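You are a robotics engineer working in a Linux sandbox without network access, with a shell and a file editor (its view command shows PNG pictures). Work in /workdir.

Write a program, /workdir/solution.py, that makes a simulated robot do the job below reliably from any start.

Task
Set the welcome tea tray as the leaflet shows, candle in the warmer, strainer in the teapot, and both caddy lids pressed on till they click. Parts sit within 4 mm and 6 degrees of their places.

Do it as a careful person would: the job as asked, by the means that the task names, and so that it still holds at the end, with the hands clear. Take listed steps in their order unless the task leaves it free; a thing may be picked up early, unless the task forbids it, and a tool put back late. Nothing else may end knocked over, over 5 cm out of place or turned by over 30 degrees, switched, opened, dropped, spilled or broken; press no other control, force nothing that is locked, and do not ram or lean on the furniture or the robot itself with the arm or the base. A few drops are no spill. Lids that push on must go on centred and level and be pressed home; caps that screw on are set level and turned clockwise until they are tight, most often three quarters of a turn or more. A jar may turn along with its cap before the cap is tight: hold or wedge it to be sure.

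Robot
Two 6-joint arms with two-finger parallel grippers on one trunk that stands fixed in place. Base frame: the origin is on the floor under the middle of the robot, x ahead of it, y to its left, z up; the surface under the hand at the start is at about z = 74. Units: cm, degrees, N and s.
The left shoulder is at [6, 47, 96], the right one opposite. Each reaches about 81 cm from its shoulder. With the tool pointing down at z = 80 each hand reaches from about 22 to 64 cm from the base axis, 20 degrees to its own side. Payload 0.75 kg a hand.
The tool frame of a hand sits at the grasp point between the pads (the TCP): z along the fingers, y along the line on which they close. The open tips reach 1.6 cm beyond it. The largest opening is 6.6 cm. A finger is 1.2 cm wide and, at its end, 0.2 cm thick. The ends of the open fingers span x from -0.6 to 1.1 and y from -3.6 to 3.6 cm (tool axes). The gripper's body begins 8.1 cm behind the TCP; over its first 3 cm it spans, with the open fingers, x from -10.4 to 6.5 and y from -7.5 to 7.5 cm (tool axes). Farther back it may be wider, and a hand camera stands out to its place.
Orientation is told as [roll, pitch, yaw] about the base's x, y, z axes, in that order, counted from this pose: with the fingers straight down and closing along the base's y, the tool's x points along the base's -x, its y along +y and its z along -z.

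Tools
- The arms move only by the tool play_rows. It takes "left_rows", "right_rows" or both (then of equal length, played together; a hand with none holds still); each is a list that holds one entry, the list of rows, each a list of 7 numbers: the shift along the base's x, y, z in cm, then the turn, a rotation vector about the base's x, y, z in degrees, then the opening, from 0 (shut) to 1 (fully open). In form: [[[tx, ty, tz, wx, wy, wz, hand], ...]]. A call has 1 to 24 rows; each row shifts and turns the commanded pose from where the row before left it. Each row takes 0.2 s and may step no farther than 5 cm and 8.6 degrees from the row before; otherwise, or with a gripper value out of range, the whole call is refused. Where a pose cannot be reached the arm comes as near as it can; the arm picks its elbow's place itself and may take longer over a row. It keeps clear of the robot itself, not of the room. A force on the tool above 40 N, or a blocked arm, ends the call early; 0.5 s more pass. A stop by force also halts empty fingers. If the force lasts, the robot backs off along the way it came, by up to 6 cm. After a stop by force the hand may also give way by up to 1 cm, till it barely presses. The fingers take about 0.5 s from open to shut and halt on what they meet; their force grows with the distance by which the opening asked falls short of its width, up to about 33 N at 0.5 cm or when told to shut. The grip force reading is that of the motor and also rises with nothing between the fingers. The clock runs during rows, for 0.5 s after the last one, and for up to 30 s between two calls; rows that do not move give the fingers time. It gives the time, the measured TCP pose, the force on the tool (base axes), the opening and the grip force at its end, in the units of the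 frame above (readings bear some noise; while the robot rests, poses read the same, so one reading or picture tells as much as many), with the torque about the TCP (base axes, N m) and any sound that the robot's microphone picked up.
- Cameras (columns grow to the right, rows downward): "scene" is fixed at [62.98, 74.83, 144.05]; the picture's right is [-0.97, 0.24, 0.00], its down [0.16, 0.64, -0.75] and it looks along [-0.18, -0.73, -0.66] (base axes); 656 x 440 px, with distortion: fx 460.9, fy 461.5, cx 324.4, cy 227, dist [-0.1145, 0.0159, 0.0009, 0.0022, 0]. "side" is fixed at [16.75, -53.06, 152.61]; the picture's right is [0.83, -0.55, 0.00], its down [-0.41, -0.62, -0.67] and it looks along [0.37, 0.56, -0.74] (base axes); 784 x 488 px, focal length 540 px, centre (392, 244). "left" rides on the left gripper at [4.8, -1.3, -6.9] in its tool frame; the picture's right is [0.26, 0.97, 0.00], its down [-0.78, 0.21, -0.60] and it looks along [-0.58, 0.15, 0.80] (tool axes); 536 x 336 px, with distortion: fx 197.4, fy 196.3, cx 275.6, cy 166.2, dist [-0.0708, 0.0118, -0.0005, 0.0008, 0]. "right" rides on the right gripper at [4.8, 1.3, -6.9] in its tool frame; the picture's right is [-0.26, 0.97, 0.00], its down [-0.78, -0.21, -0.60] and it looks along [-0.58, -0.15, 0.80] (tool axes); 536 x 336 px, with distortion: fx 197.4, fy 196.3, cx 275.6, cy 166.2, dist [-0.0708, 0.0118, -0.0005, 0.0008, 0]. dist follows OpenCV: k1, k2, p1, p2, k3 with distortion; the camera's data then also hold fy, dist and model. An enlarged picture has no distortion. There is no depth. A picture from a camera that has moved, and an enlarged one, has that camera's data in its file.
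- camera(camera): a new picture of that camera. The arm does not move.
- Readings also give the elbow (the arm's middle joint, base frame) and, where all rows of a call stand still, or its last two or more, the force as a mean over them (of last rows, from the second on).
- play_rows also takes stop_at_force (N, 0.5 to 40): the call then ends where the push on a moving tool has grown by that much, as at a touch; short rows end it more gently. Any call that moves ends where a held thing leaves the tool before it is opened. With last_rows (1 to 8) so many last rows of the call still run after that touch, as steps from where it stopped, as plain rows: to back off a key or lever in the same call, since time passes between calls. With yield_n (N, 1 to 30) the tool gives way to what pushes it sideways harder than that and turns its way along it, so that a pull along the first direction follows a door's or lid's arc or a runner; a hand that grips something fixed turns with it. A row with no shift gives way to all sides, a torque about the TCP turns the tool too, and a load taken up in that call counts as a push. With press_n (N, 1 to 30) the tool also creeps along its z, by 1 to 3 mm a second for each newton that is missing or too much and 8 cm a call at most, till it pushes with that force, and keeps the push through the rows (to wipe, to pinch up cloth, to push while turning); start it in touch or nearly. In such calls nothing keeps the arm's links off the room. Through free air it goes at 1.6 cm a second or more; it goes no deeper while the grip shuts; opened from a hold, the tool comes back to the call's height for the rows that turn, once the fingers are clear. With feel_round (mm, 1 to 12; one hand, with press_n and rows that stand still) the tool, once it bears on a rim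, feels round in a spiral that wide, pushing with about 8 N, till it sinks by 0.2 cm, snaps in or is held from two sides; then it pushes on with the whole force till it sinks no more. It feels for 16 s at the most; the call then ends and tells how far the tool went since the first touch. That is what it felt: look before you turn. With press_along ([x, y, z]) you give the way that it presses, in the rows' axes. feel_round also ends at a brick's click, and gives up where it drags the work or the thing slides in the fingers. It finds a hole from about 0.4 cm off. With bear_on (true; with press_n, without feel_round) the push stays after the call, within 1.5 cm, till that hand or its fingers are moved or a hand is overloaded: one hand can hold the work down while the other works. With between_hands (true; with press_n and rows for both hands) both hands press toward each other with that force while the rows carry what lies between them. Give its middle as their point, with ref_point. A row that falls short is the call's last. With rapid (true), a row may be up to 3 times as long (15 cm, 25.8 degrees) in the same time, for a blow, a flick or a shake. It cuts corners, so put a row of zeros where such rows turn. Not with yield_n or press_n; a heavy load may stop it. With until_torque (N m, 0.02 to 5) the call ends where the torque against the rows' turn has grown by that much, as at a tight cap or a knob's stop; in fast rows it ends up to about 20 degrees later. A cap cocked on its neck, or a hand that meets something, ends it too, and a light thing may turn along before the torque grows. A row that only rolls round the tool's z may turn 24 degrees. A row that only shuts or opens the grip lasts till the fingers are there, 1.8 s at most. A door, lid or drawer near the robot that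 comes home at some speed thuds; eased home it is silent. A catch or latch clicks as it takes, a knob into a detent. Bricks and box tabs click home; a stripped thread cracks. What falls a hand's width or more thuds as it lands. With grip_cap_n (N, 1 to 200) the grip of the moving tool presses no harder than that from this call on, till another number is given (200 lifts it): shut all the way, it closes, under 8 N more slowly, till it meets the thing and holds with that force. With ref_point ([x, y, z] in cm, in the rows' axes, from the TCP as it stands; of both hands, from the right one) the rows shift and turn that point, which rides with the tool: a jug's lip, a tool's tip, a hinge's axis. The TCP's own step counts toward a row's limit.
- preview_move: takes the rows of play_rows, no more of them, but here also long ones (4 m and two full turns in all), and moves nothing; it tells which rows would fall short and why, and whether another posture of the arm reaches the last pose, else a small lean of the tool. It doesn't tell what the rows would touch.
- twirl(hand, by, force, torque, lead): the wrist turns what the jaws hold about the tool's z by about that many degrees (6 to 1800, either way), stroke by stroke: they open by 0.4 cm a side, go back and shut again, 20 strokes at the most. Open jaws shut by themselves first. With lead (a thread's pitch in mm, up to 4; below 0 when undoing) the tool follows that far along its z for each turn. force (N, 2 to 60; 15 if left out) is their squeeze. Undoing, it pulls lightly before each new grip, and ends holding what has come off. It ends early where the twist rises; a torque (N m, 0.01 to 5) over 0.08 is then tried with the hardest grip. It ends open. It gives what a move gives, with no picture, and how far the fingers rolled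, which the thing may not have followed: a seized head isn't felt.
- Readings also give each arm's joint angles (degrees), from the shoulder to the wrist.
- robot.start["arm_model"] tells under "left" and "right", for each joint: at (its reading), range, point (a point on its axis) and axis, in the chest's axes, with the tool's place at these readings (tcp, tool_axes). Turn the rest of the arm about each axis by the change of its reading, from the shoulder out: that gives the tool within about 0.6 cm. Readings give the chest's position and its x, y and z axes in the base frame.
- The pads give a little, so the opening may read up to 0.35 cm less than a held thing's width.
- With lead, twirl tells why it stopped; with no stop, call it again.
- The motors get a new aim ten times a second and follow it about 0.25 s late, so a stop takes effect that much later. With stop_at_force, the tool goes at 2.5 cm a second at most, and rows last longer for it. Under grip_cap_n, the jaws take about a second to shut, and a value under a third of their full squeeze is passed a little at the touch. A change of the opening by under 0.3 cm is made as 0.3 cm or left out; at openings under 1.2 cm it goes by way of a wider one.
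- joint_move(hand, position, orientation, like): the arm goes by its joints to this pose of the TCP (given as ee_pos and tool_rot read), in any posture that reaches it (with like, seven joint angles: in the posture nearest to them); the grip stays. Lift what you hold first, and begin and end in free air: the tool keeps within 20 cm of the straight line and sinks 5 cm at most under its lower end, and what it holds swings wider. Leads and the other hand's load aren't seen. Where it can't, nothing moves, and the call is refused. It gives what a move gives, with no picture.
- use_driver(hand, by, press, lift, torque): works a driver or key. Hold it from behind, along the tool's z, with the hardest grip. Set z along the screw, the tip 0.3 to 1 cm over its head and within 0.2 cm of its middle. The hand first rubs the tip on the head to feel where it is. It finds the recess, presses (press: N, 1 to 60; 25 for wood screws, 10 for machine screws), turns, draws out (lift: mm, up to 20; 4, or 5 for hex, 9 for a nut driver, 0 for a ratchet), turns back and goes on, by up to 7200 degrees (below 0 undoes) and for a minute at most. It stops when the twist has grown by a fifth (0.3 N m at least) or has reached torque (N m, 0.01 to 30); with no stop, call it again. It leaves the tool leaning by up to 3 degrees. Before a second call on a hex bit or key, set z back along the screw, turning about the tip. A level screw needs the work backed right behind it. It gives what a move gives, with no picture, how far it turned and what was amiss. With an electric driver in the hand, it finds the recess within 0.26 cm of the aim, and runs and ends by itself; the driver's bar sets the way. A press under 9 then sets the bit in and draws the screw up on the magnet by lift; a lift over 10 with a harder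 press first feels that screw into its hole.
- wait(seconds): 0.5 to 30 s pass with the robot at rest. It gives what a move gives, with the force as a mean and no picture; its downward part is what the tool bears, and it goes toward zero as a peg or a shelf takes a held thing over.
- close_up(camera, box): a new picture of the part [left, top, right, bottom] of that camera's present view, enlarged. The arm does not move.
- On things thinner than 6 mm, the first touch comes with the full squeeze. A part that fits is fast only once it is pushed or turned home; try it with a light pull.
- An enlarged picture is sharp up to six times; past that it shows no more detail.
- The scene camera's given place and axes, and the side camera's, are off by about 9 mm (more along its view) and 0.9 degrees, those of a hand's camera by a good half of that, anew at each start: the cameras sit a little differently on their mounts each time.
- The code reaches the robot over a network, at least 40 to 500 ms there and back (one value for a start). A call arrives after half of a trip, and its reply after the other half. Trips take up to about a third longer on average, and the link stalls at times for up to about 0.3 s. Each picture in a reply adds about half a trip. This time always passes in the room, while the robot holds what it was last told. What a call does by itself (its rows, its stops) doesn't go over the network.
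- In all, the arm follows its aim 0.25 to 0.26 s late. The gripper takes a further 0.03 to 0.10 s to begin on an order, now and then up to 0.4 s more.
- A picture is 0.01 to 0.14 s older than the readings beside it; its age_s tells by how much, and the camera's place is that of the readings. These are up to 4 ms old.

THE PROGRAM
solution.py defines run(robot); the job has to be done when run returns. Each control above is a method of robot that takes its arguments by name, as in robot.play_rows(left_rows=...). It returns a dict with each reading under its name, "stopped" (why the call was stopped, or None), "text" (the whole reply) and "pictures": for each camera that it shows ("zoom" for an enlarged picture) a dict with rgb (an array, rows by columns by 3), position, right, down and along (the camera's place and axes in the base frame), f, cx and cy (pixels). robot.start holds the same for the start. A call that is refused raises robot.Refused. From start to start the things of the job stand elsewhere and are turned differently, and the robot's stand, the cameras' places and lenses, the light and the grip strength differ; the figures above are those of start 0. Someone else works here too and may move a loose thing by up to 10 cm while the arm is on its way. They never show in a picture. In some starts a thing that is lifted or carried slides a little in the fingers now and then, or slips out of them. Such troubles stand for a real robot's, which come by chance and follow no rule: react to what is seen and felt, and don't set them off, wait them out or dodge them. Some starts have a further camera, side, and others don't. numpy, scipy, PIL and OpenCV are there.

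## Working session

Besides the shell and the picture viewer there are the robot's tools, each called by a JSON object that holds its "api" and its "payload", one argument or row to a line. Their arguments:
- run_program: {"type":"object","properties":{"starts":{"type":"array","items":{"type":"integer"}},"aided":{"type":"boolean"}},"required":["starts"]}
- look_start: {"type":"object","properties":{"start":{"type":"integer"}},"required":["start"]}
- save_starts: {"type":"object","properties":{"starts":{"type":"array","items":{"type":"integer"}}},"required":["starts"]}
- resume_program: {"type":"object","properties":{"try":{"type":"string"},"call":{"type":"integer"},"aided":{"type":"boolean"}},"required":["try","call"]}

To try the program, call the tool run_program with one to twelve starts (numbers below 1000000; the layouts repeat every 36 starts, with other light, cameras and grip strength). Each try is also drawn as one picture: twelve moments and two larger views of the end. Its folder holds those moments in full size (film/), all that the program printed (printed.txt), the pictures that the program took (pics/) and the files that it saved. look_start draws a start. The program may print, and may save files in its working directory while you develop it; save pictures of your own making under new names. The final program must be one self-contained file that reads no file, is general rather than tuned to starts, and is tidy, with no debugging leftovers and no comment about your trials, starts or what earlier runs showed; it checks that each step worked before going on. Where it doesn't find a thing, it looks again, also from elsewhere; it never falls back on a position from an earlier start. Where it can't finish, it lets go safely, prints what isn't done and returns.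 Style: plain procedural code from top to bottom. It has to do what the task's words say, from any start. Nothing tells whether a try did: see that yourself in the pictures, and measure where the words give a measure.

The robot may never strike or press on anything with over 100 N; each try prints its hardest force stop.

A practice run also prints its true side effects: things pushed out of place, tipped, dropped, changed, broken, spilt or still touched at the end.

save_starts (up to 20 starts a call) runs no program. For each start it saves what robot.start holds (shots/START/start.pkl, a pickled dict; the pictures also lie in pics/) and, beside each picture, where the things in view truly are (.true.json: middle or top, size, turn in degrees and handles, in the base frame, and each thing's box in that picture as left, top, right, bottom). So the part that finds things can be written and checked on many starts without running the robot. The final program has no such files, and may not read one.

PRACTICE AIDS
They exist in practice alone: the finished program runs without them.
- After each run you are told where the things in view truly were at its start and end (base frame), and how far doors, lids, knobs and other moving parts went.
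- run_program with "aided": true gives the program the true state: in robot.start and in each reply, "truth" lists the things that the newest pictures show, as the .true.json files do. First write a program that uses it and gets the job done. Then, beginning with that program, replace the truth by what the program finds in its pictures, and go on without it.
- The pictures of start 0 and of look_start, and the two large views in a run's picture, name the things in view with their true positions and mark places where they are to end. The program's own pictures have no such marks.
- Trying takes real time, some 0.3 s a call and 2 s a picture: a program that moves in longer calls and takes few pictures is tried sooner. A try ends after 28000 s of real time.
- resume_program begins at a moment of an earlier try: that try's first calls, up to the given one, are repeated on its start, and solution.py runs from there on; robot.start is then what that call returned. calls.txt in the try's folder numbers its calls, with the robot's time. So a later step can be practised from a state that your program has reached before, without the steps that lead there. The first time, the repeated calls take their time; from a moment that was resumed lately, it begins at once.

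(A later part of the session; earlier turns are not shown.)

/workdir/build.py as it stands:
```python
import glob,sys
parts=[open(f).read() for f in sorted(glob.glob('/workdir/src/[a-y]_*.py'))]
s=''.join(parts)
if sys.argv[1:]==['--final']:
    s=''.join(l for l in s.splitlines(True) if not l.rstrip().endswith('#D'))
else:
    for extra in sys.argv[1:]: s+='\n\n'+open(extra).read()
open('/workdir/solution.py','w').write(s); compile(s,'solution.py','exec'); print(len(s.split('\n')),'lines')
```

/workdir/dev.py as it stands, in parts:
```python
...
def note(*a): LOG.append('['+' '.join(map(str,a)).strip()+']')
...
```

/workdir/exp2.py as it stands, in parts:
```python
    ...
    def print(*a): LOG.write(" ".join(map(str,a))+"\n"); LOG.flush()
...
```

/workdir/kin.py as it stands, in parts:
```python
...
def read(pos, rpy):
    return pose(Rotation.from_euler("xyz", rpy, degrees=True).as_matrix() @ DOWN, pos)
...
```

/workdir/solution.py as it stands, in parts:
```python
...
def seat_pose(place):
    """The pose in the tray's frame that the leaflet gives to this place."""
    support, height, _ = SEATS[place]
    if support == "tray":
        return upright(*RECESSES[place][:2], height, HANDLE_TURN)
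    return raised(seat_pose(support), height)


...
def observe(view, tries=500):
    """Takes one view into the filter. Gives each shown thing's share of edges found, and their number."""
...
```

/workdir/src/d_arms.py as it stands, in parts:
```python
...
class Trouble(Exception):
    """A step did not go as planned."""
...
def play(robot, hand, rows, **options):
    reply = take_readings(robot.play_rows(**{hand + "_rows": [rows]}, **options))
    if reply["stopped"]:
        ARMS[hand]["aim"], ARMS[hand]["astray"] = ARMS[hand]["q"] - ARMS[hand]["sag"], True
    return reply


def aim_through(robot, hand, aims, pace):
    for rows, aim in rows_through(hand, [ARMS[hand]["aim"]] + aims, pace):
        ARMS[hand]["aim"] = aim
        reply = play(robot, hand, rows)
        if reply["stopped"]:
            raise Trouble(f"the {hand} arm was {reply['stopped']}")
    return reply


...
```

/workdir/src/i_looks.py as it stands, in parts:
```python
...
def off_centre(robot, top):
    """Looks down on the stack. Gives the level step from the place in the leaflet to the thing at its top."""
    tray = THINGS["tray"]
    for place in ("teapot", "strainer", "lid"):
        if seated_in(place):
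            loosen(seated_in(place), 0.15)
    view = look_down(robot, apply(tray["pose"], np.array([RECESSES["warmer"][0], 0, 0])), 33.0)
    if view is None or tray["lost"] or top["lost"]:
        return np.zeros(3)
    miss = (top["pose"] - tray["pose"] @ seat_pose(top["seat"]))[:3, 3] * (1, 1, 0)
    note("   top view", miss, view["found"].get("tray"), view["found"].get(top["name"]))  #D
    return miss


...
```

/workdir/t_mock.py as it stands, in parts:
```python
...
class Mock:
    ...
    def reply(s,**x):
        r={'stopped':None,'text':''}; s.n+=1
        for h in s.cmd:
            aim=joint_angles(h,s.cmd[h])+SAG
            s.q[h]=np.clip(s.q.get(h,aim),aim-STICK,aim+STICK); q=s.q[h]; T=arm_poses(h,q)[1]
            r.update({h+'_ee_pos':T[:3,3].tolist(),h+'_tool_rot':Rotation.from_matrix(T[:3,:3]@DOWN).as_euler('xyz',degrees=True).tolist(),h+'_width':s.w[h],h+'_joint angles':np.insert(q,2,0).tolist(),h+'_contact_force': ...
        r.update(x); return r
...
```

```bash
cd /workdir && python3 - <<'E'
p='src/i_looks.py'
s=open(p).read()
a='''    miss = (top["pose"] - tray["pose"] @ seat_pose(top["seat"]))[:3, 3] * (1, 1, 0)
    note("   top view", miss, view["found"].get("tray"), view["found"].get(top["name"]))  #D
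    return miss
'''
b='''    return (top["pose"] - tray["pose"] @ seat_pose(top["seat"]))[:3, 3] * (1, 1, 0)
'''
assert s.count(a)==1
open(p,'w').write(s.replace(a,b))
E
python3 build.py --final && diff solution.py old/solution_027_final.py; python3 - <<'E'
# any other "x = ...; return x" left by the stripped dev lines, or names assigned and never read
import ast
t=ast.parse(open('/workdir/solution.py').read())
for f in ast.walk(t):
    if isinstance(f,ast.FunctionDef):
        for n in ast.walk(f):
            body=getattr(n,'body',None)
            if isinstance(body,list):
                for a,b in zip(body,body[1:]):
                    if isinstance(a,ast.Assign) and isinstance(b,ast.Return) and isinstance(b.value,ast.Name) and isinstance(a.targets[0],ast.Name) and a.targets[0].id==b.value.id: print('temp',f.name,a.lineno)
        st={n.id for n in ast.walk(f) if isinstance(n,ast.Name) and isinstance(n.ctx,ast.Store)}
        ld={n.id for n in ast.walk(f) if isinstance(n,ast.Name) and isinstance(n.ctx,ast.Load)}
        if st-ld-{'_'}: print('unused',f.name,st-ld-{'_'})
        args={a.arg for a in f.args.args}
        if args-ld: print('unused arg',f.name,args-ld)
E
grep -n '"found"\|"score"\|score=' solution.py; grep -n "aim_through(\|steer(" solution.py | head -30
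```

```text
2345 lines
1761c1761,1762
<     return (top["pose"] - tray["pose"] @ seat_pose(top["seat"]))[:3, 3] * (1, 1, 0)
---
>     miss = (top["pose"] - tray["pose"] @ seat_pose(top["seat"]))[:3, 3] * (1, 1, 0)
>     return miss
1111:            chosen[guess["name"]] = dict(guess, score=score)
1638:    view["found"] = observe(view)
1640:    for name, (share, count) in view["found"].items():
681:def aim_through(robot, hand, aims, pace):
700:    aim_through(robot, hand, aims, pace)
744:def steer(robot, hand, goal, point, sideways=0.05, upward=0.12, tries=6):
1888:    steer(robot, hand, shifted(thing["pose"] @ grip, (rule.depth + 0.5) * back), PAD, 0.7 * aside, 0.35, 6)
1889:    steer(robot, hand, thing["pose"] @ grip, PAD, 0.25, 0.25, 2)
1891:    miss = steer(robot, hand, thing["pose"] @ grip, PAD, 0.22, 0.17, 3)
1932:        aim_through(robot, hand, [np.minimum(arm["aim"] + 0.8 * (way[-1] - arm["q"]).clip(-2, 2), HIGHEST)], 0.25)
1933:    aim_through(robot, hand, [arm["q"] - arm["sag"]], 0.5)
1999:        steer(robot, hand, tool, PAD, 0.2, 0.5, 2)
2022:        steer(robot, hand, raised(end, rise + 0.8) @ inverse(thing["grip"]), thing["grip"][:3, 3], 0.2, 0.3, 1)
2046:    steer(robot, hand, goal, foot, 0.08, 0.15, 4)
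2069:    steer(robot, hand, raised(goal, 0.5), TIP, 0.2, 0.3, 3)
2073:        aim_through(robot, hand, [np.minimum(aim + push_offsets(hand, q, TIP, force), HIGHEST)], 0.3)
2077:    aim_through(robot, hand, [aim], 0.5)
```

```bash
cd /workdir && grep -n 'score=score\|view\["found"\]\|def steer\|return reply\|reply = \|= aim_through\|= play(\|= set_fingers\|return play\|= take_readings' src/*.py | cut -c1-170; python3 - <<'E'
import re,collections
s=open('/workdir/solution.py').read()
# dict keys that are written but never read
keys=collections.Counter(re.findall(r'"([a-z][a-z ]*)"',s))
kw=collections.Counter(re.findall(r'[(, ]([a-z_]+)=',s))
print('keys used once:',[k for k,v in keys.items() if v+kw.get(k,0)==1])
print('kw never as key:',[k for k in kw if k not in keys])
E
```

```text
src/d_arms.py:94:    return reply
src/d_arms.py:130:    reply = take_readings(robot.play_rows(**{hand + "_rows": [rows]}, **options))
src/d_arms.py:133:    return reply
src/d_arms.py:139:        reply = play(robot, hand, rows)
src/d_arms.py:142:    return reply
src/d_arms.py:199:def steer(robot, hand, goal, point, sideways=0.05, upward=0.12, tries=6):
src/d_arms.py:211:    return play(robot, hand, [[0, 0, 0, 0, 0, 0, ARMS[hand]["opening"]]] * 2, grip_cap_n=force)
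src/f_find.py:162:            chosen[guess["name"]] = dict(guess, score=score)
src/i_looks.py:12:    view["found"] = observe(view)
src/i_looks.py:14:    for name, (share, count) in view["found"].items():
src/k_task.py:167:        note("inspect", {name: (round(share, 2), count) for name, (share, count) in view["found"].items()})  #D
keys used once: ['down', 'along', 'fy', 'cx', 'cy', 'pictures', 'beside depth width opening squeeze tilt', 'no hand gets at the tray', 'the tray does not show', 'snap', 'click']
kw never as key: ['p', 'degrees', 'axis', 'keepdims', 'yaw', 'key', 'fill', 'endpoint', 'border', 'spacing', 'reaches', 'tries', 'size', 'elbow', 'tilt', 'pace', 'free', 'sideways', 'upward', 'force', 'grip_cap_n', 'orientation', 'like', 'turn', 'beside', 'camera', 'indexing', 'cell', 'area', 'floor', 'score', 'reach', 'step', 'own', 'margin', 'count', 'detour', 'depth', 'height', 'from_above', 'seconds', 'default']
```

```bash
cd /workdir && python3 - <<'E'
import re
def sub(p,a,b):
    s=open('src/'+p).read(); assert s.count(a)==1,(p,a,s.count(a)); open('src/'+p,'w').write(s.replace(a,b))
sub('d_arms.py','''            raise Trouble(f"the {hand} arm was {reply['stopped']}")
    return reply
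''','''            raise Trouble(f"the {hand} arm was {reply['stopped']}")
''')
sub('d_arms.py','sideways=0.05, upward=0.12, tries=6):','sideways, upward, tries):')
sub('d_arms.py','    return play(robot, hand, [[0, 0','    play(robot, hand, [[0, 0')
sub('f_find.py','= dict(guess, score=score)','= guess')
sub('i_looks.py','view["found"] = observe(view)','found = observe(view)')
sub('i_looks.py','in view["found"].items():','in found.items():')
s=open('src/k_task.py').read()
open('src/k_task.py','w').write(''.join(l for l in s.splitlines(True) if 'note("inspect"' not in l))
E
python3 build.py --final; diff solution.py old/solution_027_final.py; python3 lint.py | grep -v shadows; awk 'length>120' solution.py; grep -nE "note\(|snapshot\(|DEV|open\(|pickle|#D" solution.py; python3 -c "import solution"; grep -n "steer(robot" solution.py | cut -c1-140
```

```text
2344 lines
686a687
>     return reply
743c744
< def steer(robot, hand, goal, point, sideways, upward, tries):
---
> def steer(robot, hand, goal, point, sideways=0.05, upward=0.12, tries=6):
755c756
<     play(robot, hand, [[0, 0, 0, 0, 0, 0, ARMS[hand]["opening"]]] * 2, grip_cap_n=force)
---
>     return play(robot, hand, [[0, 0, 0, 0, 0, 0, ARMS[hand]["opening"]]] * 2, grip_cap_n=force)
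1110c1111
<             chosen[guess["name"]] = guess
---
>             chosen[guess["name"]] = dict(guess, score=score)
1637c1638
<     found = observe(view)
---
>     view["found"] = observe(view)
1639c1640
<     for name, (share, count) in found.items():
---
>     for name, (share, count) in view["found"].items():
1760c1761,1762
<     return (top["pose"] - tray["pose"] @ seat_pose(top["seat"]))[:3, 3] * (1, 1, 0)
---
>     miss = (top["pose"] - tray["pose"] @ seat_pose(top["seat"]))[:3, 3] * (1, 1, 0)
>     return miss
unused globals ['run']
circle_spots default never overridden cell
spot_fallen default never overridden cell
spacing 23
spacing 1878
743:def steer(robot, hand, goal, point, sideways, upward, tries):
1887:    steer(robot, hand, shifted(thing["pose"] @ grip, (rule.depth + 0.5) * back), PAD, 0.7 * aside, 0.35, 6)
1888:    steer(robot, hand, thing["pose"] @ grip, PAD, 0.25, 0.25, 2)
1890:    miss = steer(robot, hand, thing["pose"] @ grip, PAD, 0.22, 0.17, 3)
1998:        steer(robot, hand, tool, PAD, 0.2, 0.5, 2)
2021:        steer(robot, hand, raised(end, rise + 0.8) @ inverse(thing["grip"]), thing["grip"][:3, 3], 0.2, 0.3, 1)
2045:    steer(robot, hand, goal, foot, 0.08, 0.15, 4)
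2068:    steer(robot, hand, raised(goal, 0.5), TIP, 0.2, 0.3, 3)
```

{"api": "run_program", "payload": {
  "starts": [470,471,472,474,476,477,479,480,481,483,490,501]
}}

```text
start 470: the program ran to its end; ended at 742 s after 445 calls; force stops 0; side effects: none; picture: runs/028_start470/film.png
truly, at the start (base frame, cm): welcome tea tray middle [52.5, 2.0, 75.0], turned -95.0 degrees; teapot warmer middle [33.7, 21.7, 76.1], turned 98.0 degrees; warmer candle middle [36.9, -1.3, 74.8], turned 175.0 degrees; steel warmer ring middle [46.8, 29.8, 74.8], turned 125.0 degrees; green teapot middle [59.6, 27.2, 77.7], turned 88.0 degrees; tea strainer middle [35.2, 9.2, 76.5], turned 81.0 degrees; teapot lid middle [34.7, -11.5, 75.5], turned -110.0 degrees; white tea cup middle [53.2, -22.0, 76.6], turned -172.0 degrees; white tea cup middle [66.2, -36.0, 76.6], turned 135.0 degrees; milk portion middle [35.2, -19.1, 75.2], turned 97.0 degrees; milk portion middle [72.0, -21.7, 75.2], turned 93.0 degrees; green tea caddy middle [46.9, -29.9, 77.0], turned -53.0 degrees; red tea caddy middle [38.4, -37.9, 77.0], turned -169.0 degrees; caddy lid middle [44.6, -18.0, 74.8], turned 3.0 degrees; caddy lid middle [32.0, -29.2, 74.8], turned -150.0 degrees; thin red candle middle [39.3, -44.0, 77.9], turned 90.0 degrees
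truly, at the end (base frame, cm): welcome tea tray middle [52.6, 2.0, 75.0], turned -95.0 degrees; teapot warmer middle [57.0, 9.5, 76.7], turned 150.0 degrees; warmer candle middle [57.1, 9.5, 75.8], turned -164.0 degrees; steel warmer ring middle [57.1, 9.6, 79.0], turned 80.0 degrees; green teapot middle [56.6, 9.4, 82.7], turned -154.0 degrees; tea strainer middle [57.1, 9.6, 84.9], turned 132.0 degrees; teapot lid middle [57.0, 9.6, 88.3], turned -88.0 degrees; white tea cup middle [47.3, 0.5, 77.2], turned -152.0 degrees; white tea cup middle [46.6, -7.3, 77.2], turned 160.0 degrees; milk portion middle [47.5, 13.2, 75.9], turned 68.0 degrees; milk portion middle [46.9, 7.8, 75.9], turned 88.0 degrees; green tea caddy middle [57.3, -1.5, 77.6], turned 57.0 degrees; red tea caddy middle [56.6, -8.4, 77.6], turned -63.0 degrees; caddy lid middle [57.3, -1.5, 80.3], turned 87.0 degrees; caddy lid middle [56.6, -8.4, 80.3], turned -54.0 degrees; thin red candle middle [39.3, -44.0, 77.9], turned 90.0 degrees
the grip on the strainer failed
the grip on the strainer failed
the grip on the strainer failed
The tray is set.

start 471: the program ran to its end; ended at 656 s after 354 calls; force stops 0; side effects: none; picture: runs/028_start471/film.png
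truly, at the start (base frame, cm): welcome tea tray middle [53.4, 1.9, 75.0], turned -82.0 degrees; teapot warmer middle [32.9, 25.6, 76.1], turned 84.0 degrees; warmer candle middle [30.9, 16.0, 74.8], turned -132.0 degrees; steel warmer ring middle [45.8, 29.4, 74.8], turned -61.0 degrees; green teapot middle [59.3, 27.5, 77.7], turned 90.0 degrees; tea strainer middle [31.8, 6.8, 76.5], turned 94.0 degrees; teapot lid middle [33.8, -3.8, 75.5], turned 90.0 degrees; white tea cup middle [45.3, -33.6, 76.6], turned -152.0 degrees; white tea cup middle [54.8, -37.5, 76.6], turned -3.0 degrees; milk portion middle [32.7, -27.1, 75.2], turned 115.0 degrees; milk portion middle [62.9, -21.8, 75.2], turned -80.0 degrees; green tea caddy middle [41.6, -23.2, 77.0], turned -113.0 degrees; red tea caddy middle [54.2, -27.9, 77.0], turned 44.0 degrees; caddy lid middle [34.5, -19.8, 74.8], turned 8.0 degrees; caddy lid middle [32.5, -12.4, 74.8], turned -166.0 degrees; thin red candle middle [39.3, -44.0, 77.9], turned 90.0 degrees
truly, at the end (base frame, cm): welcome tea tray middle [53.4, 1.9, 75.0], turned -82.0 degrees; teapot warmer middle [56.0, 10.2, 76.7], turned 12.0 degrees; warmer candle middle [56.1, 10.2, 75.8], turned -140.0 degrees; steel warmer ring middle [56.0, 10.2, 79.0], turned -107.0 degrees; green teapot middle [55.5, 10.0, 82.7], turned -143.0 degrees; tea strainer middle [55.8, 10.1, 84.9], turned 152.0 degrees; teapot lid middle [55.9, 10.0, 88.3], turned 42.0 degrees; white tea cup middle [48.5, -0.8, 77.2], turned -107.0 degrees; white tea cup middle [49.5, -8.5, 77.2], turned 134.0 degrees; milk portion middle [46.7, 6.2, 75.9], turned -18.0 degrees; milk portion middle [45.9, 11.8, 75.9], turned -98.0 degrees; green tea caddy middle [58.7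, -0.5, 77.6], turned -1.0 degrees; red tea caddy middle [59.6, -7.4, 77.6], turned 65.0 degrees; caddy lid middle [59.6, -7.4, 80.3], turned -94.0 degrees; caddy lid middle [58.7, -0.5, 80.3], turned 85.0 degrees; thin red candle middle [39.3, -44.0, 77.9], turned 90.0 degrees
the left arm was stopped in row 6 (left hand): the held thing left the tool; the commanded pose is now the measured one
the red caddy is not where it was
The tray is set.

start 472: the program ran to its end; ended at 640 s after 381 calls; force stops 0; side effects: none; picture: runs/028_start472/film.png
truly, at the start (base frame, cm): welcome tea tray middle [51.2, -1.4, 75.0], turned -90.0 degrees; teapot warmer middle [30.2, 22.1, 76.1], turned 144.0 degrees; warmer candle middle [35.9, 7.6, 74.8], turned 33.0 degrees; steel warmer ring middle [44.3, 22.2, 74.8], turned 169.0 degrees; green teapot middle [59.3, 22.6, 77.7], turned 90.0 degrees; tea strainer middle [33.2, -2.0, 76.5], turned 96.0 degrees; teapot lid middle [36.5, -9.7, 75.5], turned 88.0 degrees; white tea cup middle [52.0, -26.2, 76.6], turned 47.0 degrees; white tea cup middle [49.5, -41.0, 76.6], turned 73.0 degrees; milk portion middle [32.0, -19.8, 75.2], turned -88.0 degrees; milk portion middle [30.6, -35.6, 75.2], turned 152.0 degrees; green tea caddy middle [60.4, -29.4, 77.0], turned -71.0 degrees; red tea caddy middle [38.4, -22.7, 77.0], turned -110.0 degrees; caddy lid middle [70.8, -35.6, 74.8], turned 66.0 degrees; caddy lid middle [39.6, -38.5, 74.8], turned -5.0 degrees; leaf sprig middle [34.3, 37.0, 76.4], turned -96.0 degrees
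truly, at the end (base frame, cm): welcome tea tray middle [51.4, -1.5, 75.0], turned -91.0 degrees; teapot warmer middle [55.2, 6.4, 76.7], turned -154.0 degrees; warmer candle middle [55.2, 6.3, 75.8], turned 53.0 degrees; steel warmer ring middle [55.2, 6.3, 79.0], turned 135.0 degrees; green teapot middle [54.7, 6.1, 82.7], turned -151.0 degrees; tea strainer middle [55.2, 6.5, 84.9], turned 126.0 degrees; teapot lid middle [55.1, 6.5, 88.3], turned 107.0 degrees; white tea cup middle [46.1, -3.4, 77.2], turned 66.0 degrees; white tea cup middle [46.0, -11.2, 77.2], turned 32.0 degrees; milk portion middle [45.3, 9.4, 75.9], turned 36.0 degrees; milk portion middle [45.3, 3.8, 75.9], turned -90.0 degrees; green tea caddy middle [56.3, -4.6, 77.6], turned -51.0 degrees; red tea caddy middle [56.2, -11.6, 77.6], turned -112.0 degrees; caddy lid middle [56.3, -4.6, 80.3], turned 95.0 degrees; caddy lid middle [56.2, -11.6, 80.3], turned 75.0 degrees; thin red candle middle [39.3, -49.0, 77.9], turned 90.0 degrees
the hand does not get at the teapot
The tray is set.

start 474: the program ran to its end; ended at 812 s after 468 calls; force stops 1, the hardest at 40 N; side effects: none; picture: runs/028_start474/film.png
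truly, at the start (base frame, cm): welcome tea tray middle [54.8, 5.7, 75.0], turned -98.0 degrees; teapot warmer middle [32.7, 30.8, 76.1], turned 171.0 degrees; warmer candle middle [30.7, -0.9, 74.8], turned 27.0 degrees; steel warmer ring middle [44.4, 31.9, 74.8], turned -89.0 degrees; green teapot middle [56.0, 32.7, 77.7], turned 91.0 degrees; tea strainer middle [35.9, -10.5, 76.5], turned 1.0 degrees; teapot lid middle [34.7, 10.7, 75.5], turned 176.0 degrees; white tea cup middle [58.3, -16.7, 76.6], turned 106.0 degrees; white tea cup middle [72.2, -21.9, 76.6], turned -104.0 degrees; milk portion middle [46.7, -14.2, 75.2], turned 0.0 degrees; milk portion middle [40.2, -18.9, 75.2], turned -51.0 degrees; green tea caddy middle [51.4, -29.3, 77.0], turned -30.0 degrees; red tea caddy middle [34.4, -30.7, 77.0], turned 113.0 degrees; caddy lid middle [43.4, -32.1, 74.8], turned -16.0 degrees; caddy lid middle [48.1, -20.7, 74.8], turned 118.0 degrees; leaf sprig middle [40.3, 47.0, 76.4], turned -90.0 degrees
truly, at the end (base frame, cm): welcome tea tray middle [54.9, 5.6, 75.0], turned -98.0 degrees; teapot warmer middle [59.5, 13.1, 76.7], turned 96.0 degrees; warmer candle middle [59.5, 13.0, 75.8], turned -37.0 degrees; steel warmer ring middle [59.6, 13.1, 79.0], turned -132.0 degrees; green teapot middle [59.2, 12.9, 82.7], turned -157.0 degrees; tea strainer middle [59.7, 13.0, 84.9], turned 28.0 degrees; teapot lid middle [59.7, 13.0, 88.3], turned -167.0 degrees; white tea cup middle [49.4, 4.4, 77.2], turned 127.0 degrees; white tea cup middle [48.3, -3.3, 77.2], turned -67.0 degrees; milk portion middle [50.2, 17.1, 75.9], turned 57.0 degrees; milk portion middle [49.5, 11.6, 75.9], turned 6.0 degrees; green tea caddy middle [59.4, 1.9, 77.6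], turned 59.0 degrees; red tea caddy middle [58.4, -5.0, 77.6], turned -140.0 degrees; caddy lid middle [58.4, -5.0, 80.3], turned 96.0 degrees; caddy lid middle [59.4, 1.9, 80.3], turned 50.0 degrees; thin red candle middle [39.3, -39.0, 77.9], turned 90.0 degrees
the green caddy is not where it was
the right arm was stopped in row 5 (right hand): the force on the tool passed its limit at 40 N (the readings are from after the stop); the commanded pose is now the measured one
The tray is set.

start 476: the program ran to its end; ended at 910 s after 505 calls; force stops 0; side effects: none; picture: runs/028_start476/film.png
truly, at the start (base frame, cm): welcome tea tray middle [54.1, 1.6, 75.0], turned -87.0 degrees; teapot warmer middle [34.6, 16.3, 76.1], turned 110.0 degrees; warmer candle middle [37.6, 33.1, 74.8], turned 158.0 degrees; steel warmer ring middle [47.4, 23.6, 74.8], turned 87.0 degrees; green teapot middle [60.2, 26.5, 77.7], turned 85.0 degrees; tea strainer middle [34.3, 5.2, 76.5], turned 106.0 degrees; teapot lid middle [32.4, -5.0, 75.5], turned 127.0 degrees; white tea cup middle [37.9, -15.0, 76.6], turned 87.0 degrees; white tea cup middle [51.4, -24.8, 76.6], turned 138.0 degrees; milk portion middle [38.8, -35.1, 75.2], turned 148.0 degrees; milk portion middle [31.0, -33.6, 75.2], turned 117.0 degrees; green tea caddy middle [71.3, -28.8, 77.0], turned 153.0 degrees; red tea caddy middle [30.4, -13.8, 77.0], turned 57.0 degrees; caddy lid middle [30.7, -23.6, 74.8], turned -79.0 degrees; caddy lid middle [41.0, -26.5, 74.8], turned 54.0 degrees; thin red candle middle [39.3, -44.0, 77.9], turned 90.0 degrees
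truly, at the end (base frame, cm): welcome tea tray middle [54.1, 1.6, 75.0], turned -87.0 degrees; teapot warmer middle [57.4, 9.8, 76.7], turned 144.0 degrees; warmer candle middle [57.4, 9.7, 75.8], turned 61.0 degrees; steel warmer ring middle [57.3, 9.8, 79.0], turned 121.0 degrees; green teapot middle [56.9, 9.5, 82.7], turned -147.0 degrees; tea strainer middle [57.4, 9.8, 84.9], turned 119.0 degrees; teapot lid middle [57.4, 9.7, 88.3], turned 160.0 degrees; white tea cup middle [49.4, -8.4, 77.2], turned 81.0 degrees; white tea cup middle [49.0, -0.6, 77.2], turned 155.0 degrees; milk portion middle [47.3, 12.1, 75.9], turned -70.0 degrees; milk portion middle [47.6, 6.6, 75.9], turned -126.0 degrees; green tea caddy middle [59.2, -1.1, 77.6], turned 176.0 degrees; red tea caddy middle [59.6, -8.1, 77.6], turned -48.0 degrees; caddy lid middle [59.6, -8.1, 80.3], turned 180.0 degrees; caddy lid middle [59.2, -1.1, 80.3], turned -28.0 degrees; thin red candle middle [39.3, -44.0, 77.9], turned 90.0 degrees
The tray is set.

start 477: the program ran to its end; ended at 749 s after 458 calls; force stops 0; side effects: none; picture: runs/028_start477/film.png
truly, at the start (base frame, cm): welcome tea tray middle [53.3, 12.9, 75.0], turned -87.0 degrees; teapot warmer middle [32.2, 35.7, 76.1], turned 131.0 degrees; warmer candle middle [34.3, 20.5, 74.8], turned -123.0 degrees; steel warmer ring middle [46.8, 39.3, 74.8], turned -8.0 degrees; green teapot middle [59.3, 37.5, 77.7], turned 90.0 degrees; tea strainer middle [33.4, 11.4, 76.5], turned 90.0 degrees; teapot lid middle [36.5, 3.1, 75.5], turned 103.0 degrees; white tea cup middle [52.7, -17.4, 76.6], turned 88.0 degrees; white tea cup middle [70.1, -24.5, 76.6], turned 142.0 degrees; milk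 portion middle [28.6, -3.6, 75.2], turned -128.0 degrees; milk portion middle [27.2, 21.6, 75.2], turned -98.0 degrees; green tea caddy middle [40.2, -13.4, 77.0], turned -85.0 degrees; red tea caddy middle [32.7, -25.2, 77.0], turned -4.0 degrees; caddy lid middle [40.5, -22.8, 74.8], turned 135.0 degrees; caddy lid middle [51.8, -8.5, 74.8], turned 97.0 degrees; leaf sprig middle [34.3, 52.0, 76.4], turned -96.0 degrees
truly, at the end (base frame, cm): welcome tea tray middle [53.3, 12.9, 75.0], turned -87.0 degrees; teapot warmer middle [56.6, 21.0, 76.7], turned 87.0 degrees; warmer candle middle [56.6, 21.0, 75.8], turned -45.0 degrees; steel warmer ring middle [56.6, 20.9, 79.0], turned -54.0 degrees; green teapot middle [56.1, 20.7, 82.7], turned -146.0 degrees; tea strainer middle [56.4, 21.0, 84.9], turned 125.0 degrees; teapot lid middle [56.4, 20.9, 88.3], turned 126.0 degrees; white tea cup middle [48.2, 10.6, 77.2], turned 51.0 degrees; white tea cup middle [48.5, 2.8, 77.2], turned 169.0 degrees; milk portion middle [46.6, 23.4, 75.9], turned -45.0 degrees; milk portion middle [46.8, 17.8, 75.9], turned 1.0 degrees; green tea caddy middle [58.4, 10.1, 77.6], turned -7.0 degrees; red tea caddy middle [58.7, 3.1, 77.6], turned 120.0 degrees; caddy lid middle [58.4, 10.1, 80.3], turned -165.0 degrees; caddy lid middle [58.7, 3.1, 80.3], turned 147.0 degrees; leaf sprig middle [34.3, 52.0, 76.4], turned -96.0 degrees
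The tray is set.

start 479: the program ran to its end; ended at 852 s after 475 calls; force stops 0; side effects: none; picture: runs/028_start479/film.png
truly, at the start (base frame, cm): welcome tea tray middle [58.3, 2.2, 75.0], turned -89.0 degrees; teapot warmer middle [40.1, 26.5, 76.1], turned -170.0 degrees; warmer candle middle [40.2, 16.5, 74.8], turned 123.0 degrees; steel warmer ring middle [51.6, 23.5, 74.8], turned 90.0 degrees; green teapot middle [63.4, 26.8, 77.7], turned 95.0 degrees; tea strainer middle [41.9, 3.6, 76.5], turned 71.0 degrees; teapot lid middle [40.4, -7.3, 75.5], turned 97.0 degrees; white tea cup middle [66.8, -20.7, 76.6], turned -69.0 degrees; white tea cup middle [69.4, -34.5, 76.6], turned 53.0 degrees; milk portion middle [33.0, -2.0, 75.2], turned 12.0 degrees; milk portion middle [38.8, -14.9, 75.2], turned -107.0 degrees; green tea caddy middle [55.7, -35.4, 77.0], turned -113.0 degrees; red tea caddy middle [39.0, -36.7, 77.0], turned -75.0 degrees; caddy lid middle [55.8, -18.2, 74.8], turned -178.0 degrees; caddy lid middle [53.1, -26.6, 74.8], turned -102.0 degrees; leaf sprig middle [39.3, 42.0, 76.4], turned -96.0 degrees
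truly, at the end (base frame, cm): welcome tea tray middle [56.0, 2.5, 75.0], turned -80.0 degrees; teapot warmer middle [58.3, 11.0, 76.7], turned 143.0 degrees; warmer candle middle [58.3, 10.9, 75.8], turned 129.0 degrees; steel warmer ring middle [58.3, 11.0, 79.0], turned 37.0 degrees; green teapot middle [58.0, 10.6, 82.7], turned -139.0 degrees; tea strainer middle [58.4, 11.0, 84.9], turned 96.0 degrees; teapot lid middle [58.4, 11.0, 88.3], turned 145.0 degrees; white tea cup middle [51.3, -0.4, 77.2], turned -49.0 degrees; white tea cup middle [52.6, -8.0, 77.2], turned 98.0 degrees; milk portion middle [48.1, 12.0, 75.9], turned -56.0 degrees; milk portion middle [49.0, 6.5, 75.9], turned -91.0 degrees; green tea caddy middle [61.5, 0.4, 77.6], turned -3.0 degrees; red tea caddy middle [62.7, -6.4, 77.6], turned 60.0 degrees; caddy lid middle [61.5, 0.4, 80.3], turned 121.0 degrees; caddy lid middle [62.7, -6.4, 80.3], turned -166.0 degrees; thin red candle middle [44.3, -44.0, 77.9], turned 90.0 degrees
The tray is set.

start 480: the program ran to its end; ended at 806 s after 466 calls; force stops 0; side effects: none; picture: runs/028_start480/film.png
truly, at the start (base frame, cm): welcome tea tray middle [48.6, -9.5, 75.0], turned -91.0 degrees; teapot warmer middle [32.9, 13.9, 76.1], turned -87.0 degrees; warmer candle middle [31.4, 24.0, 74.8], turned -90.0 degrees; steel warmer ring middle [47.7, 19.6, 74.8], turned 165.0 degrees; green teapot middle [69.7, 13.6, 77.7], turned 89.0 degrees; tea strainer middle [33.8, -5.0, 76.5], turned 90.0 degrees; teapot lid middle [31.0, -13.2, 75.5], turned 78.0 degrees; white tea cup middle [61.2, -33.6, 76.6], turned 79.0 degrees; white tea cup middle [49.5, -37.0, 76.6], turned -34.0 degrees; milk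 portion middle [33.6, -24.5, 75.2], turned 30.0 degrees; milk portion middle [31.7, 3.5, 75.2], turned 36.0 degrees; green tea caddy middle [30.3, -48.4, 77.0], turned 177.0 degrees; red tea caddy middle [66.1, -26.0, 77.0], turned -81.0 degrees; caddy lid middle [39.7, -33.9, 74.8], turned -98.0 degrees; caddy lid middle [57.2, -46.9, 74.8], turned 56.0 degrees; leaf sprig middle [34.3, 32.0, 76.4], turned -96.0 degrees
truly, at the end (base frame, cm): welcome tea tray middle [47.2, -11.4, 75.0], turned -90.0 degrees; teapot warmer middle [50.8, -3.5, 76.7], turned -105.0 degrees; warmer candle middle [50.9, -3.5, 75.8], turned 150.0 degrees; steel warmer ring middle [50.8, -3.6, 79.0], turned 113.0 degrees; green teapot middle [50.3, -3.8, 82.7], turned -150.0 degrees; tea strainer middle [50.7, -3.3, 84.9], turned 77.0 degrees; teapot lid middle [50.8, -3.2, 88.3], turned 34.0 degrees; white tea cup middle [42.0, -21.2, 77.2], turned 99.0 degrees; white tea cup middle [42.0, -13.4, 77.2], turned -22.0 degrees; milk portion middle [41.1, -6.2, 75.9], turned -20.0 degrees; milk portion middle [40.9, -0.6, 75.9], turned 22.0 degrees; green tea caddy middle [52.2, -14.4, 77.6], turned -37.0 degrees; red tea caddy middle [52.3, -21.4, 77.6], turned -68.0 degrees; caddy lid middle [52.2, -14.4, 80.3], turned -90.0 degrees; caddy lid middle [52.3, -21.4, 80.3], turned -178.0 degrees; thin red candle middle [39.3, -54.0, 77.9], turned 90.0 degrees
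the right arm was stopped in row 6 (right hand): the held thing left the tool; the commanded pose is now the measured one
The tray is set.

start 481: the program ran to its end; ended at 907 s after 492 calls; force stops 0; side effects: none; picture: runs/028_start481/film.png
truly, at the start (base frame, cm): welcome tea tray middle [52.2, 1.7, 75.0], turned -93.0 degrees; teapot warmer middle [34.4, 29.9, 76.1], turned -174.0 degrees; warmer candle middle [31.1, 19.4, 74.8], turned -3.0 degrees; steel warmer ring middle [47.7, 28.9, 74.8], turned 165.0 degrees; green teapot middle [62.4, 26.4, 77.7], turned 90.0 degrees; tea strainer middle [34.7, 12.4, 76.5], turned 84.0 degrees; teapot lid middle [34.4, -5.5, 75.5], turned -44.0 degrees; white tea cup middle [61.4, -20.5, 76.6], turned -1.0 degrees; white tea cup middle [71.8, -26.7, 76.6], turned -123.0 degrees; milk portion middle [30.5, -14.9, 75.2], turned -55.0 degrees; milk portion middle [30.7, -27.7, 75.2], turned 133.0 degrees; green tea caddy middle [38.9, -21.5, 77.0], turned -77.0 degrees; red tea caddy middle [52.9, -19.6, 77.0], turned -29.0 degrees; caddy lid middle [62.2, -31.1, 74.8], turned 51.0 degrees; caddy lid middle [51.6, -26.8, 74.8], turned 87.0 degrees; wooden zebra middle [32.1, -66.9, 76.3], turned 85.0 degrees
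truly, at the end (base frame, cm): welcome tea tray middle [52.2, 1.7, 75.0], turned -93.0 degrees; teapot warmer middle [56.2, 9.5, 76.7], turned 123.0 degrees; warmer candle middle [56.2, 9.4, 75.8], turned -15.0 degrees; steel warmer ring middle [56.1, 9.4, 79.0], turned 118.0 degrees; green teapot middle [55.6, 9.2, 82.7], turned -153.0 degrees; tea strainer middle [56.3, 9.3, 84.9], turned 96.0 degrees; teapot lid middle [56.3, 9.4, 88.3], turned -22.0 degrees; white tea cup middle [46.9, 0.0, 77.2], turned 16.0 degrees; white tea cup middle [46.5, -7.8, 77.2], turned -95.0 degrees; milk portion middle [46.6, 12.9, 75.9], turned 7.0 degrees; milk portion middle [46.3, 7.2, 75.9], turned -1.0 degrees; green tea caddy middle [57.1, -1.5, 77.6], turned 175.0 degrees; red tea caddy middle [56.6, -8.5, 77.6], turned -22.0 degrees; caddy lid middle [57.1, -1.5, 80.3], turned 83.0 degrees; caddy lid middle [56.6, -8.5, 80.3], turned 93.0 degrees; thin red candle middle [39.3, -44.0, 77.9], turned 90.0 degrees
the left arm was stopped in row 6 (left hand): the held thing left the tool; the commanded pose is now the measured one
the green caddy is not where it was
The tray is set.

start 483: the program ran to its end; ended at 630 s after 384 calls; force stops 0; side effects: none; picture: runs/028_start483/film.png
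truly, at the start (base frame, cm): welcome tea tray middle [54.5, 3.0, 75.0], turned -91.0 degrees; teapot warmer middle [32.8, 24.4, 76.1], turned -160.0 degrees; warmer candle middle [28.3, 9.9, 74.8], turned 110.0 degrees; steel warmer ring middle [48.8, 29.2, 74.8], turned 6.0 degrees; green teapot middle [60.6, 28.3, 77.7], turned 90.0 degrees; tea strainer middle [33.3, -3.0, 76.5], turned -173.0 degrees; teapot lid middle [28.3, -17.7, 75.5], turned 51.0 degrees; white tea cup middle [59.4, -22.6, 76.6], turned 100.0 degrees; white tea cup middle [71.3, -31.1, 76.6], turned 5.0 degrees; milk portion middle [54.7, -31.2, 75.2], turned -167.0 degrees; milk portion middle [37.1, 5.3, 75.2], turned -166.0 degrees; green tea caddy middle [41.9, -24.5, 77.0], turned -32.0 degrees; red tea caddy middle [36.3, -11.5, 77.0], turned -172.0 degrees; caddy lid middle [31.2, -29.8, 74.8], turned 123.0 degrees; caddy lid middle [47.5, -34.4, 74.8], turned -165.0 degrees; thin red candle middle [39.3, -44.0, 77.9], turned 90.0 degrees
truly, at the end (base frame, cm): welcome tea tray middle [54.5, 3.0, 75.0], turned -91.0 degrees; teapot warmer middle [58.4, 11.0, 76.7], turned -106.0 degrees; warmer candle middle [58.3, 10.9, 75.8], turned -126.0 degrees; steel warmer ring middle [58.3, 11.0, 79.0], turned -38.0 degrees; green teapot middle [58.0, 10.7, 82.7], turned -151.0 degrees; tea strainer middle [58.5, 11.1, 84.9], turned -144.0 degrees; teapot lid middle [58.4, 11.0, 88.3], turned 120.0 degrees; white tea cup middle [49.3, 1.1, 77.2], turned 119.0 degrees; white tea cup middle [49.1, -6.7, 77.2], turned 40.0 degrees; milk portion middle [48.4, 8.3, 75.9], turned -148.0 degrees; milk portion middle [48.5, 14.0, 75.9], turned -167.0 degrees; green tea caddy middle [59.4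, -0.1, 77.6], turned -130.0 degrees; red tea caddy middle [59.3, -7.1, 77.6], turned 153.0 degrees; caddy lid middle [59.3, -7.1, 80.3], turned -117.0 degrees; caddy lid middle [59.4, -0.1, 80.3], turned -39.0 degrees; thin red candle middle [39.3, -44.0, 77.9], turned 90.0 degrees
The tray is set.

start 490: the program ran to its end; ended at 767 s after 425 calls; force stops 0; side effects: none; picture: runs/028_start490/film.png
truly, at the start (base frame, cm): welcome tea tray middle [56.5, -0.1, 75.0], turned -95.0 degrees; teapot warmer middle [34.8, 27.3, 76.1], turned -98.0 degrees; warmer candle middle [31.1, 13.6, 74.8], turned -69.0 degrees; steel warmer ring middle [47.1, 24.1, 74.8], turned 103.0 degrees; green teapot middle [62.4, 25.2, 77.7], turned 98.0 degrees; tea strainer middle [29.8, -16.6, 76.5], turned -39.0 degrees; teapot lid middle [38.3, -6.5, 75.5], turned 136.0 degrees; white tea cup middle [49.4, -24.5, 76.6], turned 61.0 degrees; white tea cup middle [72.9, -23.8, 76.6], turned 133.0 degrees; milk portion middle [36.5, 5.4, 75.2], turned 16.0 degrees; milk portion middle [38.5, -27.2, 75.2], turned -59.0 degrees; green tea caddy middle [28.3, -2.6, 77.0], turned -90.0 degrees; red tea caddy middle [51.7, -33.2, 77.0], turned 129.0 degrees; caddy lid middle [38.7, -20.2, 74.8], turned 95.0 degrees; caddy lid middle [35.9, -35.2, 74.8], turned -10.0 degrees; leaf sprig middle [40.3, 42.0, 76.4], turned -90.0 degrees
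truly, at the end (base frame, cm): welcome tea tray middle [53.9, 3.1, 75.0], turned -96.0 degrees; teapot warmer middle [58.4, 10.6, 76.7], turned -135.0 degrees; warmer candle middle [58.5, 10.6, 75.8], turned -66.0 degrees; steel warmer ring middle [58.4, 10.6, 79.0], turned 132.0 degrees; green teapot middle [58.0, 10.4, 82.7], turned -156.0 degrees; tea strainer middle [58.4, 10.6, 84.9], turned 14.0 degrees; teapot lid middle [58.4, 10.6, 88.3], turned 101.0 degrees; white tea cup middle [48.6, 1.6, 77.2], turned 82.0 degrees; white tea cup middle [47.8, -6.1, 77.2], turned 152.0 degrees; milk portion middle [48.9, 14.4, 75.9], turned 45.0 degrees; milk portion middle [48.4, 8.9, 75.9], turned -85.0 degrees; green tea caddy middle [58.6, -0.4, 77.6], turned -171.0 degrees; red tea caddy middle [57.9, -7.4, 77.6], turned 160.0 degrees; caddy lid middle [58.6, -0.4, 80.3], turned -153.0 degrees; caddy lid middle [57.9, -7.4, 80.3], turned 104.0 degrees; thin red candle middle [39.3, -44.0, 77.9], turned 90.0 degrees
The tray is set.

start 501: the program ran to its end; ended at 772 s after 480 calls; force stops 0; side effects: none; picture: runs/028_start501/film.png
truly, at the start (base frame, cm): welcome tea tray middle [50.8, -4.0, 75.0], turned -90.0 degrees; teapot warmer middle [32.7, 20.6, 76.1], turned -162.0 degrees; warmer candle middle [65.6, -9.2, 74.8], turned -73.0 degrees; steel warmer ring middle [48.3, 20.1, 74.8], turned 165.0 degrees; green teapot middle [62.1, 21.9, 77.7], turned 83.0 degrees; tea strainer middle [31.7, 7.0, 76.5], turned -20.0 degrees; teapot lid middle [31.4, -40.8, 75.5], turned 53.0 degrees; white tea cup middle [43.4, -36.5, 76.6], turned 119.0 degrees; white tea cup middle [67.0, -39.1, 76.6], turned -88.0 degrees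; milk portion middle [29.4, -17.4, 75.2], turned 143.0 degrees; milk portion middle [57.4, -24.2, 75.2], turned -13.0 degrees; green tea caddy middle [40.7, -27.7, 77.0], turned -31.0 degrees; red tea caddy middle [33.0, -32.2, 77.0], turned 66.0 degrees; caddy lid middle [65.9, -18.0, 74.8], turned 87.0 degrees; caddy lid middle [36.4, -4.5, 74.8], turned 86.0 degrees; thin red candle middle [39.3, -49.0, 77.9], turned 90.0 degrees
truly, at the end (base frame, cm): welcome tea tray middle [51.3, -2.0, 75.0], turned -91.0 degrees; teapot warmer middle [55.0, 5.9, 76.7], turned -106.0 degrees; warmer candle middle [55.0, 5.9, 75.8], turned 84.0 degrees; steel warmer ring middle [55.1, 5.9, 79.0], turned 135.0 degrees; green teapot middle [54.5, 5.7, 82.7], turned -150.0 degrees; tea strainer middle [55.1, 5.9, 84.9], turned 32.0 degrees; teapot lid middle [55.1, 5.7, 88.3], turned -107.0 degrees; white tea cup middle [46.0, -4.0, 77.2], turned 153.0 degrees; white tea cup middle [46.0, -11.8, 77.2], turned -60.0 degrees; milk portion middle [45.1, 3.3, 75.9], turned 27.0 degrees; milk portion middle [45.2, 8.9, 75.9], turned -71.0 degrees; green tea caddy middle [56.3, -5.1, 77.6], turned -1.0 degrees; red tea caddy middle [56.1, -12.1, 77.6], turned 132.0 degrees; caddy lid middle [56.1, -12.1, 80.3], turned 91.0 degrees; caddy lid middle [56.3, -5.1, 80.3], turned 75.0 degrees; thin red candle middle [39.3, -49.0, 77.9], turned 90.0 degrees
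The tray is set.
```

```bash
cd /workdir && cp solution.py old/solution_028_final.py && cp -r src old/src_028 && cat > e028.txt <<'E'
470 52.6 2.0 -95  57.0 9.5  57.1 9.6  56.6 9.4 -154  57.1 9.6  57.0 9.6  47.3 0.5 46.6 -7.3  47.5 13.2 46.9 7.8  57.3 -1.5 56.6 -8.4
471 53.4 1.9 -82  56.0 10.2  56.0 10.2  55.5 10.0 -143  55.8 10.1  55.9 10.0  48.5 -0.8 49.5 -8.5  46.7 6.2 45.9 11.8  58.7 -0.5 59.6 -7.4
472 51.4 -1.5 -91  55.2 6.4  55.2 6.3  54.7 6.1 -151  55.2 6.5  55.1 6.5  46.1 -3.4 46.0 -11.2  45.3 9.4 45.3 3.8  56.3 -4.6 56.2 -11.6
474 54.9 5.6 -98  59.5 13.1  59.6 13.1  59.2 12.9 -157  59.7 13.0  59.7 13.0  49.4 4.4 48.3 -3.3  50.2 17.1 49.5 11.6  59.4 1.9 58.4 -5.0
476 54.1 1.6 -87  57.4 9.8  57.3 9.8  56.9 9.5 -147  57.4 9.8  57.4 9.7  49.4 -8.4 49.0 -0.6  47.3 12.1 47.6 6.6  59.2 -1.1 59.6 -8.1
477 53.3 12.9 -87  56.6 21.0  56.6 20.9  56.1 20.7 -146  56.4 21.0  56.4 20.9  48.2 10.6 48.5 2.8  46.6 23.4 46.8 17.8  58.4 10.1 58.7 3.1
479 56.0 2.5 -80  58.3 11.0  58.3 11.0  58.0 10.6 -139  58.4 11.0  58.4 11.0  51.3 -0.4 52.6 -8.0  48.1 12.0 49.0 6.5  61.5 0.4 62.7 -6.4
480 47.2 -11.4 -90  50.8 -3.5  50.8 -3.6  50.3 -3.8 -150  50.7 -3.3  50.8 -3.2  42.0 -21.2 42.0 -13.4  41.1 -6.2 40.9 -0.6  52.2 -14.4 52.3 -21.4
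481 52.2 1.7 -93  56.2 9.5  56.1 9.4  55.6 9.2 -153  56.3 9.3  56.3 9.4  46.9 0.0 46.5 -7.8  46.6 12.9 46.3 7.2  57.1 -1.5 56.6 -8.5
483 54.5 3.0 -91  58.4 11.0  58.3 11.0  58.0 10.7 -151  58.5 11.1  58.4 11.0  49.3 1.1 49.1 -6.7  48.4 8.3 48.5 14.0  59.4 -0.1 59.3 -7.1
490 53.9 3.1 -96  58.4 10.6  58.4 10.6  58.0 10.4 -156  58.4 10.6  58.4 10.6  48.6 1.6 47.8 -6.1  48.9 14.4 48.4 8.9  58.6 -0.4 57.9 -7.4
501 51.3 -2.0 -91  55.0 5.9  55.1 5.9  54.5 5.7 -150  55.1 5.9  55.1 5.7  46.0 -4.0 46.0 -11.8  45.1 3.3 45.2 8.9  56.3 -5.1 56.1 -12.1
E
python3 ends3.py e028.txt; cmp solution.py runs/028_start501/solution.py && echo same; grep -v -E "s (play_rows|camera)$" runs/028_start474/calls.txt
```

```text
470 warm 0.13 ring 0.16 teap 0.11 stra 0.16 lid 0.06 cupA 0.07 cupB 0.11 milk 0.15 milk 0.04 gree 0.04 red 0.04 | max 0.16 turn +1.4
471 warm 0.13 ring 0.13 teap 0.03 stra 0.24 lid 0.30 cupA 0.04 cupB 0.02 milk 0.13 milk 0.06 gree 0.09 red 0.07 | max 0.30 turn -0.5
472 warm 0.06 ring 0.14 teap 0.09 stra 0.09 lid 0.08 cupA 0.06 cupB 0.02 milk 0.10 milk 0.01 gree 0.05 red 0.02 | max 0.14 turn +0.1
474 warm 0.12 ring 0.08 teap 0.11 stra 0.12 lid 0.12 cupA 0.09 cupB 0.11 milk 0.10 milk 0.02 gree 0.04 red 0.05 | max 0.12 turn +1.1
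476 warm 0.10 ring 0.03 teap 0.02 stra 0.10 lid 0.12 cupA 0.04 cupB 0.05 milk 0.08 milk 0.12 gree 0.07 red 0.05 | max 0.12 turn +0.2
477 warm 0.08 ring 0.16 teap 0.08 stra 0.15 lid 0.21 cupA 0.07 cupB 0.09 milk 0.03 milk 0.08 gree 0.04 red 0.05 | max 0.21 turn +1.4
479 warm 0.14 ring 0.14 teap 0.23 stra 0.24 lid 0.24 cupA 0.08 cupB 0.06 milk 0.10 milk 0.05 gree 0.06 red 0.09 | max 0.24 turn +1.0
480 warm 0.11 ring 0.21 teap 0.17 stra 0.13 lid 0.19 cupA 0.02 cupB 0.01 milk 0.11 milk 0.08 gree 0.01 red 0.08 | max 0.21 turn -0.1
481 warm 0.03 ring 0.16 teap 0.19 stra 0.21 lid 0.12 cupA 0.02 cupB 0.02 milk 0.08 milk 0.03 gree 0.10 red 0.08 | max 0.21 turn +0.1
483 warm 0.15 ring 0.08 teap 0.17 stra 0.29 lid 0.15 cupA 0.04 cupB 0.02 milk 0.04 milk 0.08 gree 0.03 red 0.02 | max 0.29 turn +0.2
490 warm 0.12 ring 0.12 teap 0.17 stra 0.12 lid 0.12 cupA 0.09 cupB 0.09 milk 0.10 milk 0.13 gree 0.04 red 0.07 | max 0.17 turn -0.0
501 warm 0.06 ring 0.12 teap 0.06 stra 0.12 lid 0.28 cupA 0.10 cupB 0.07 milk 0.07 milk 0.04 gree 0.05 red 0.09 | max 0.28 turn +0.7
same
1 1.7 s joint_move
2 3.8 s joint_move
207 355.8 s wait
345 599.0 s wait
348 604.8 s joint_move
```

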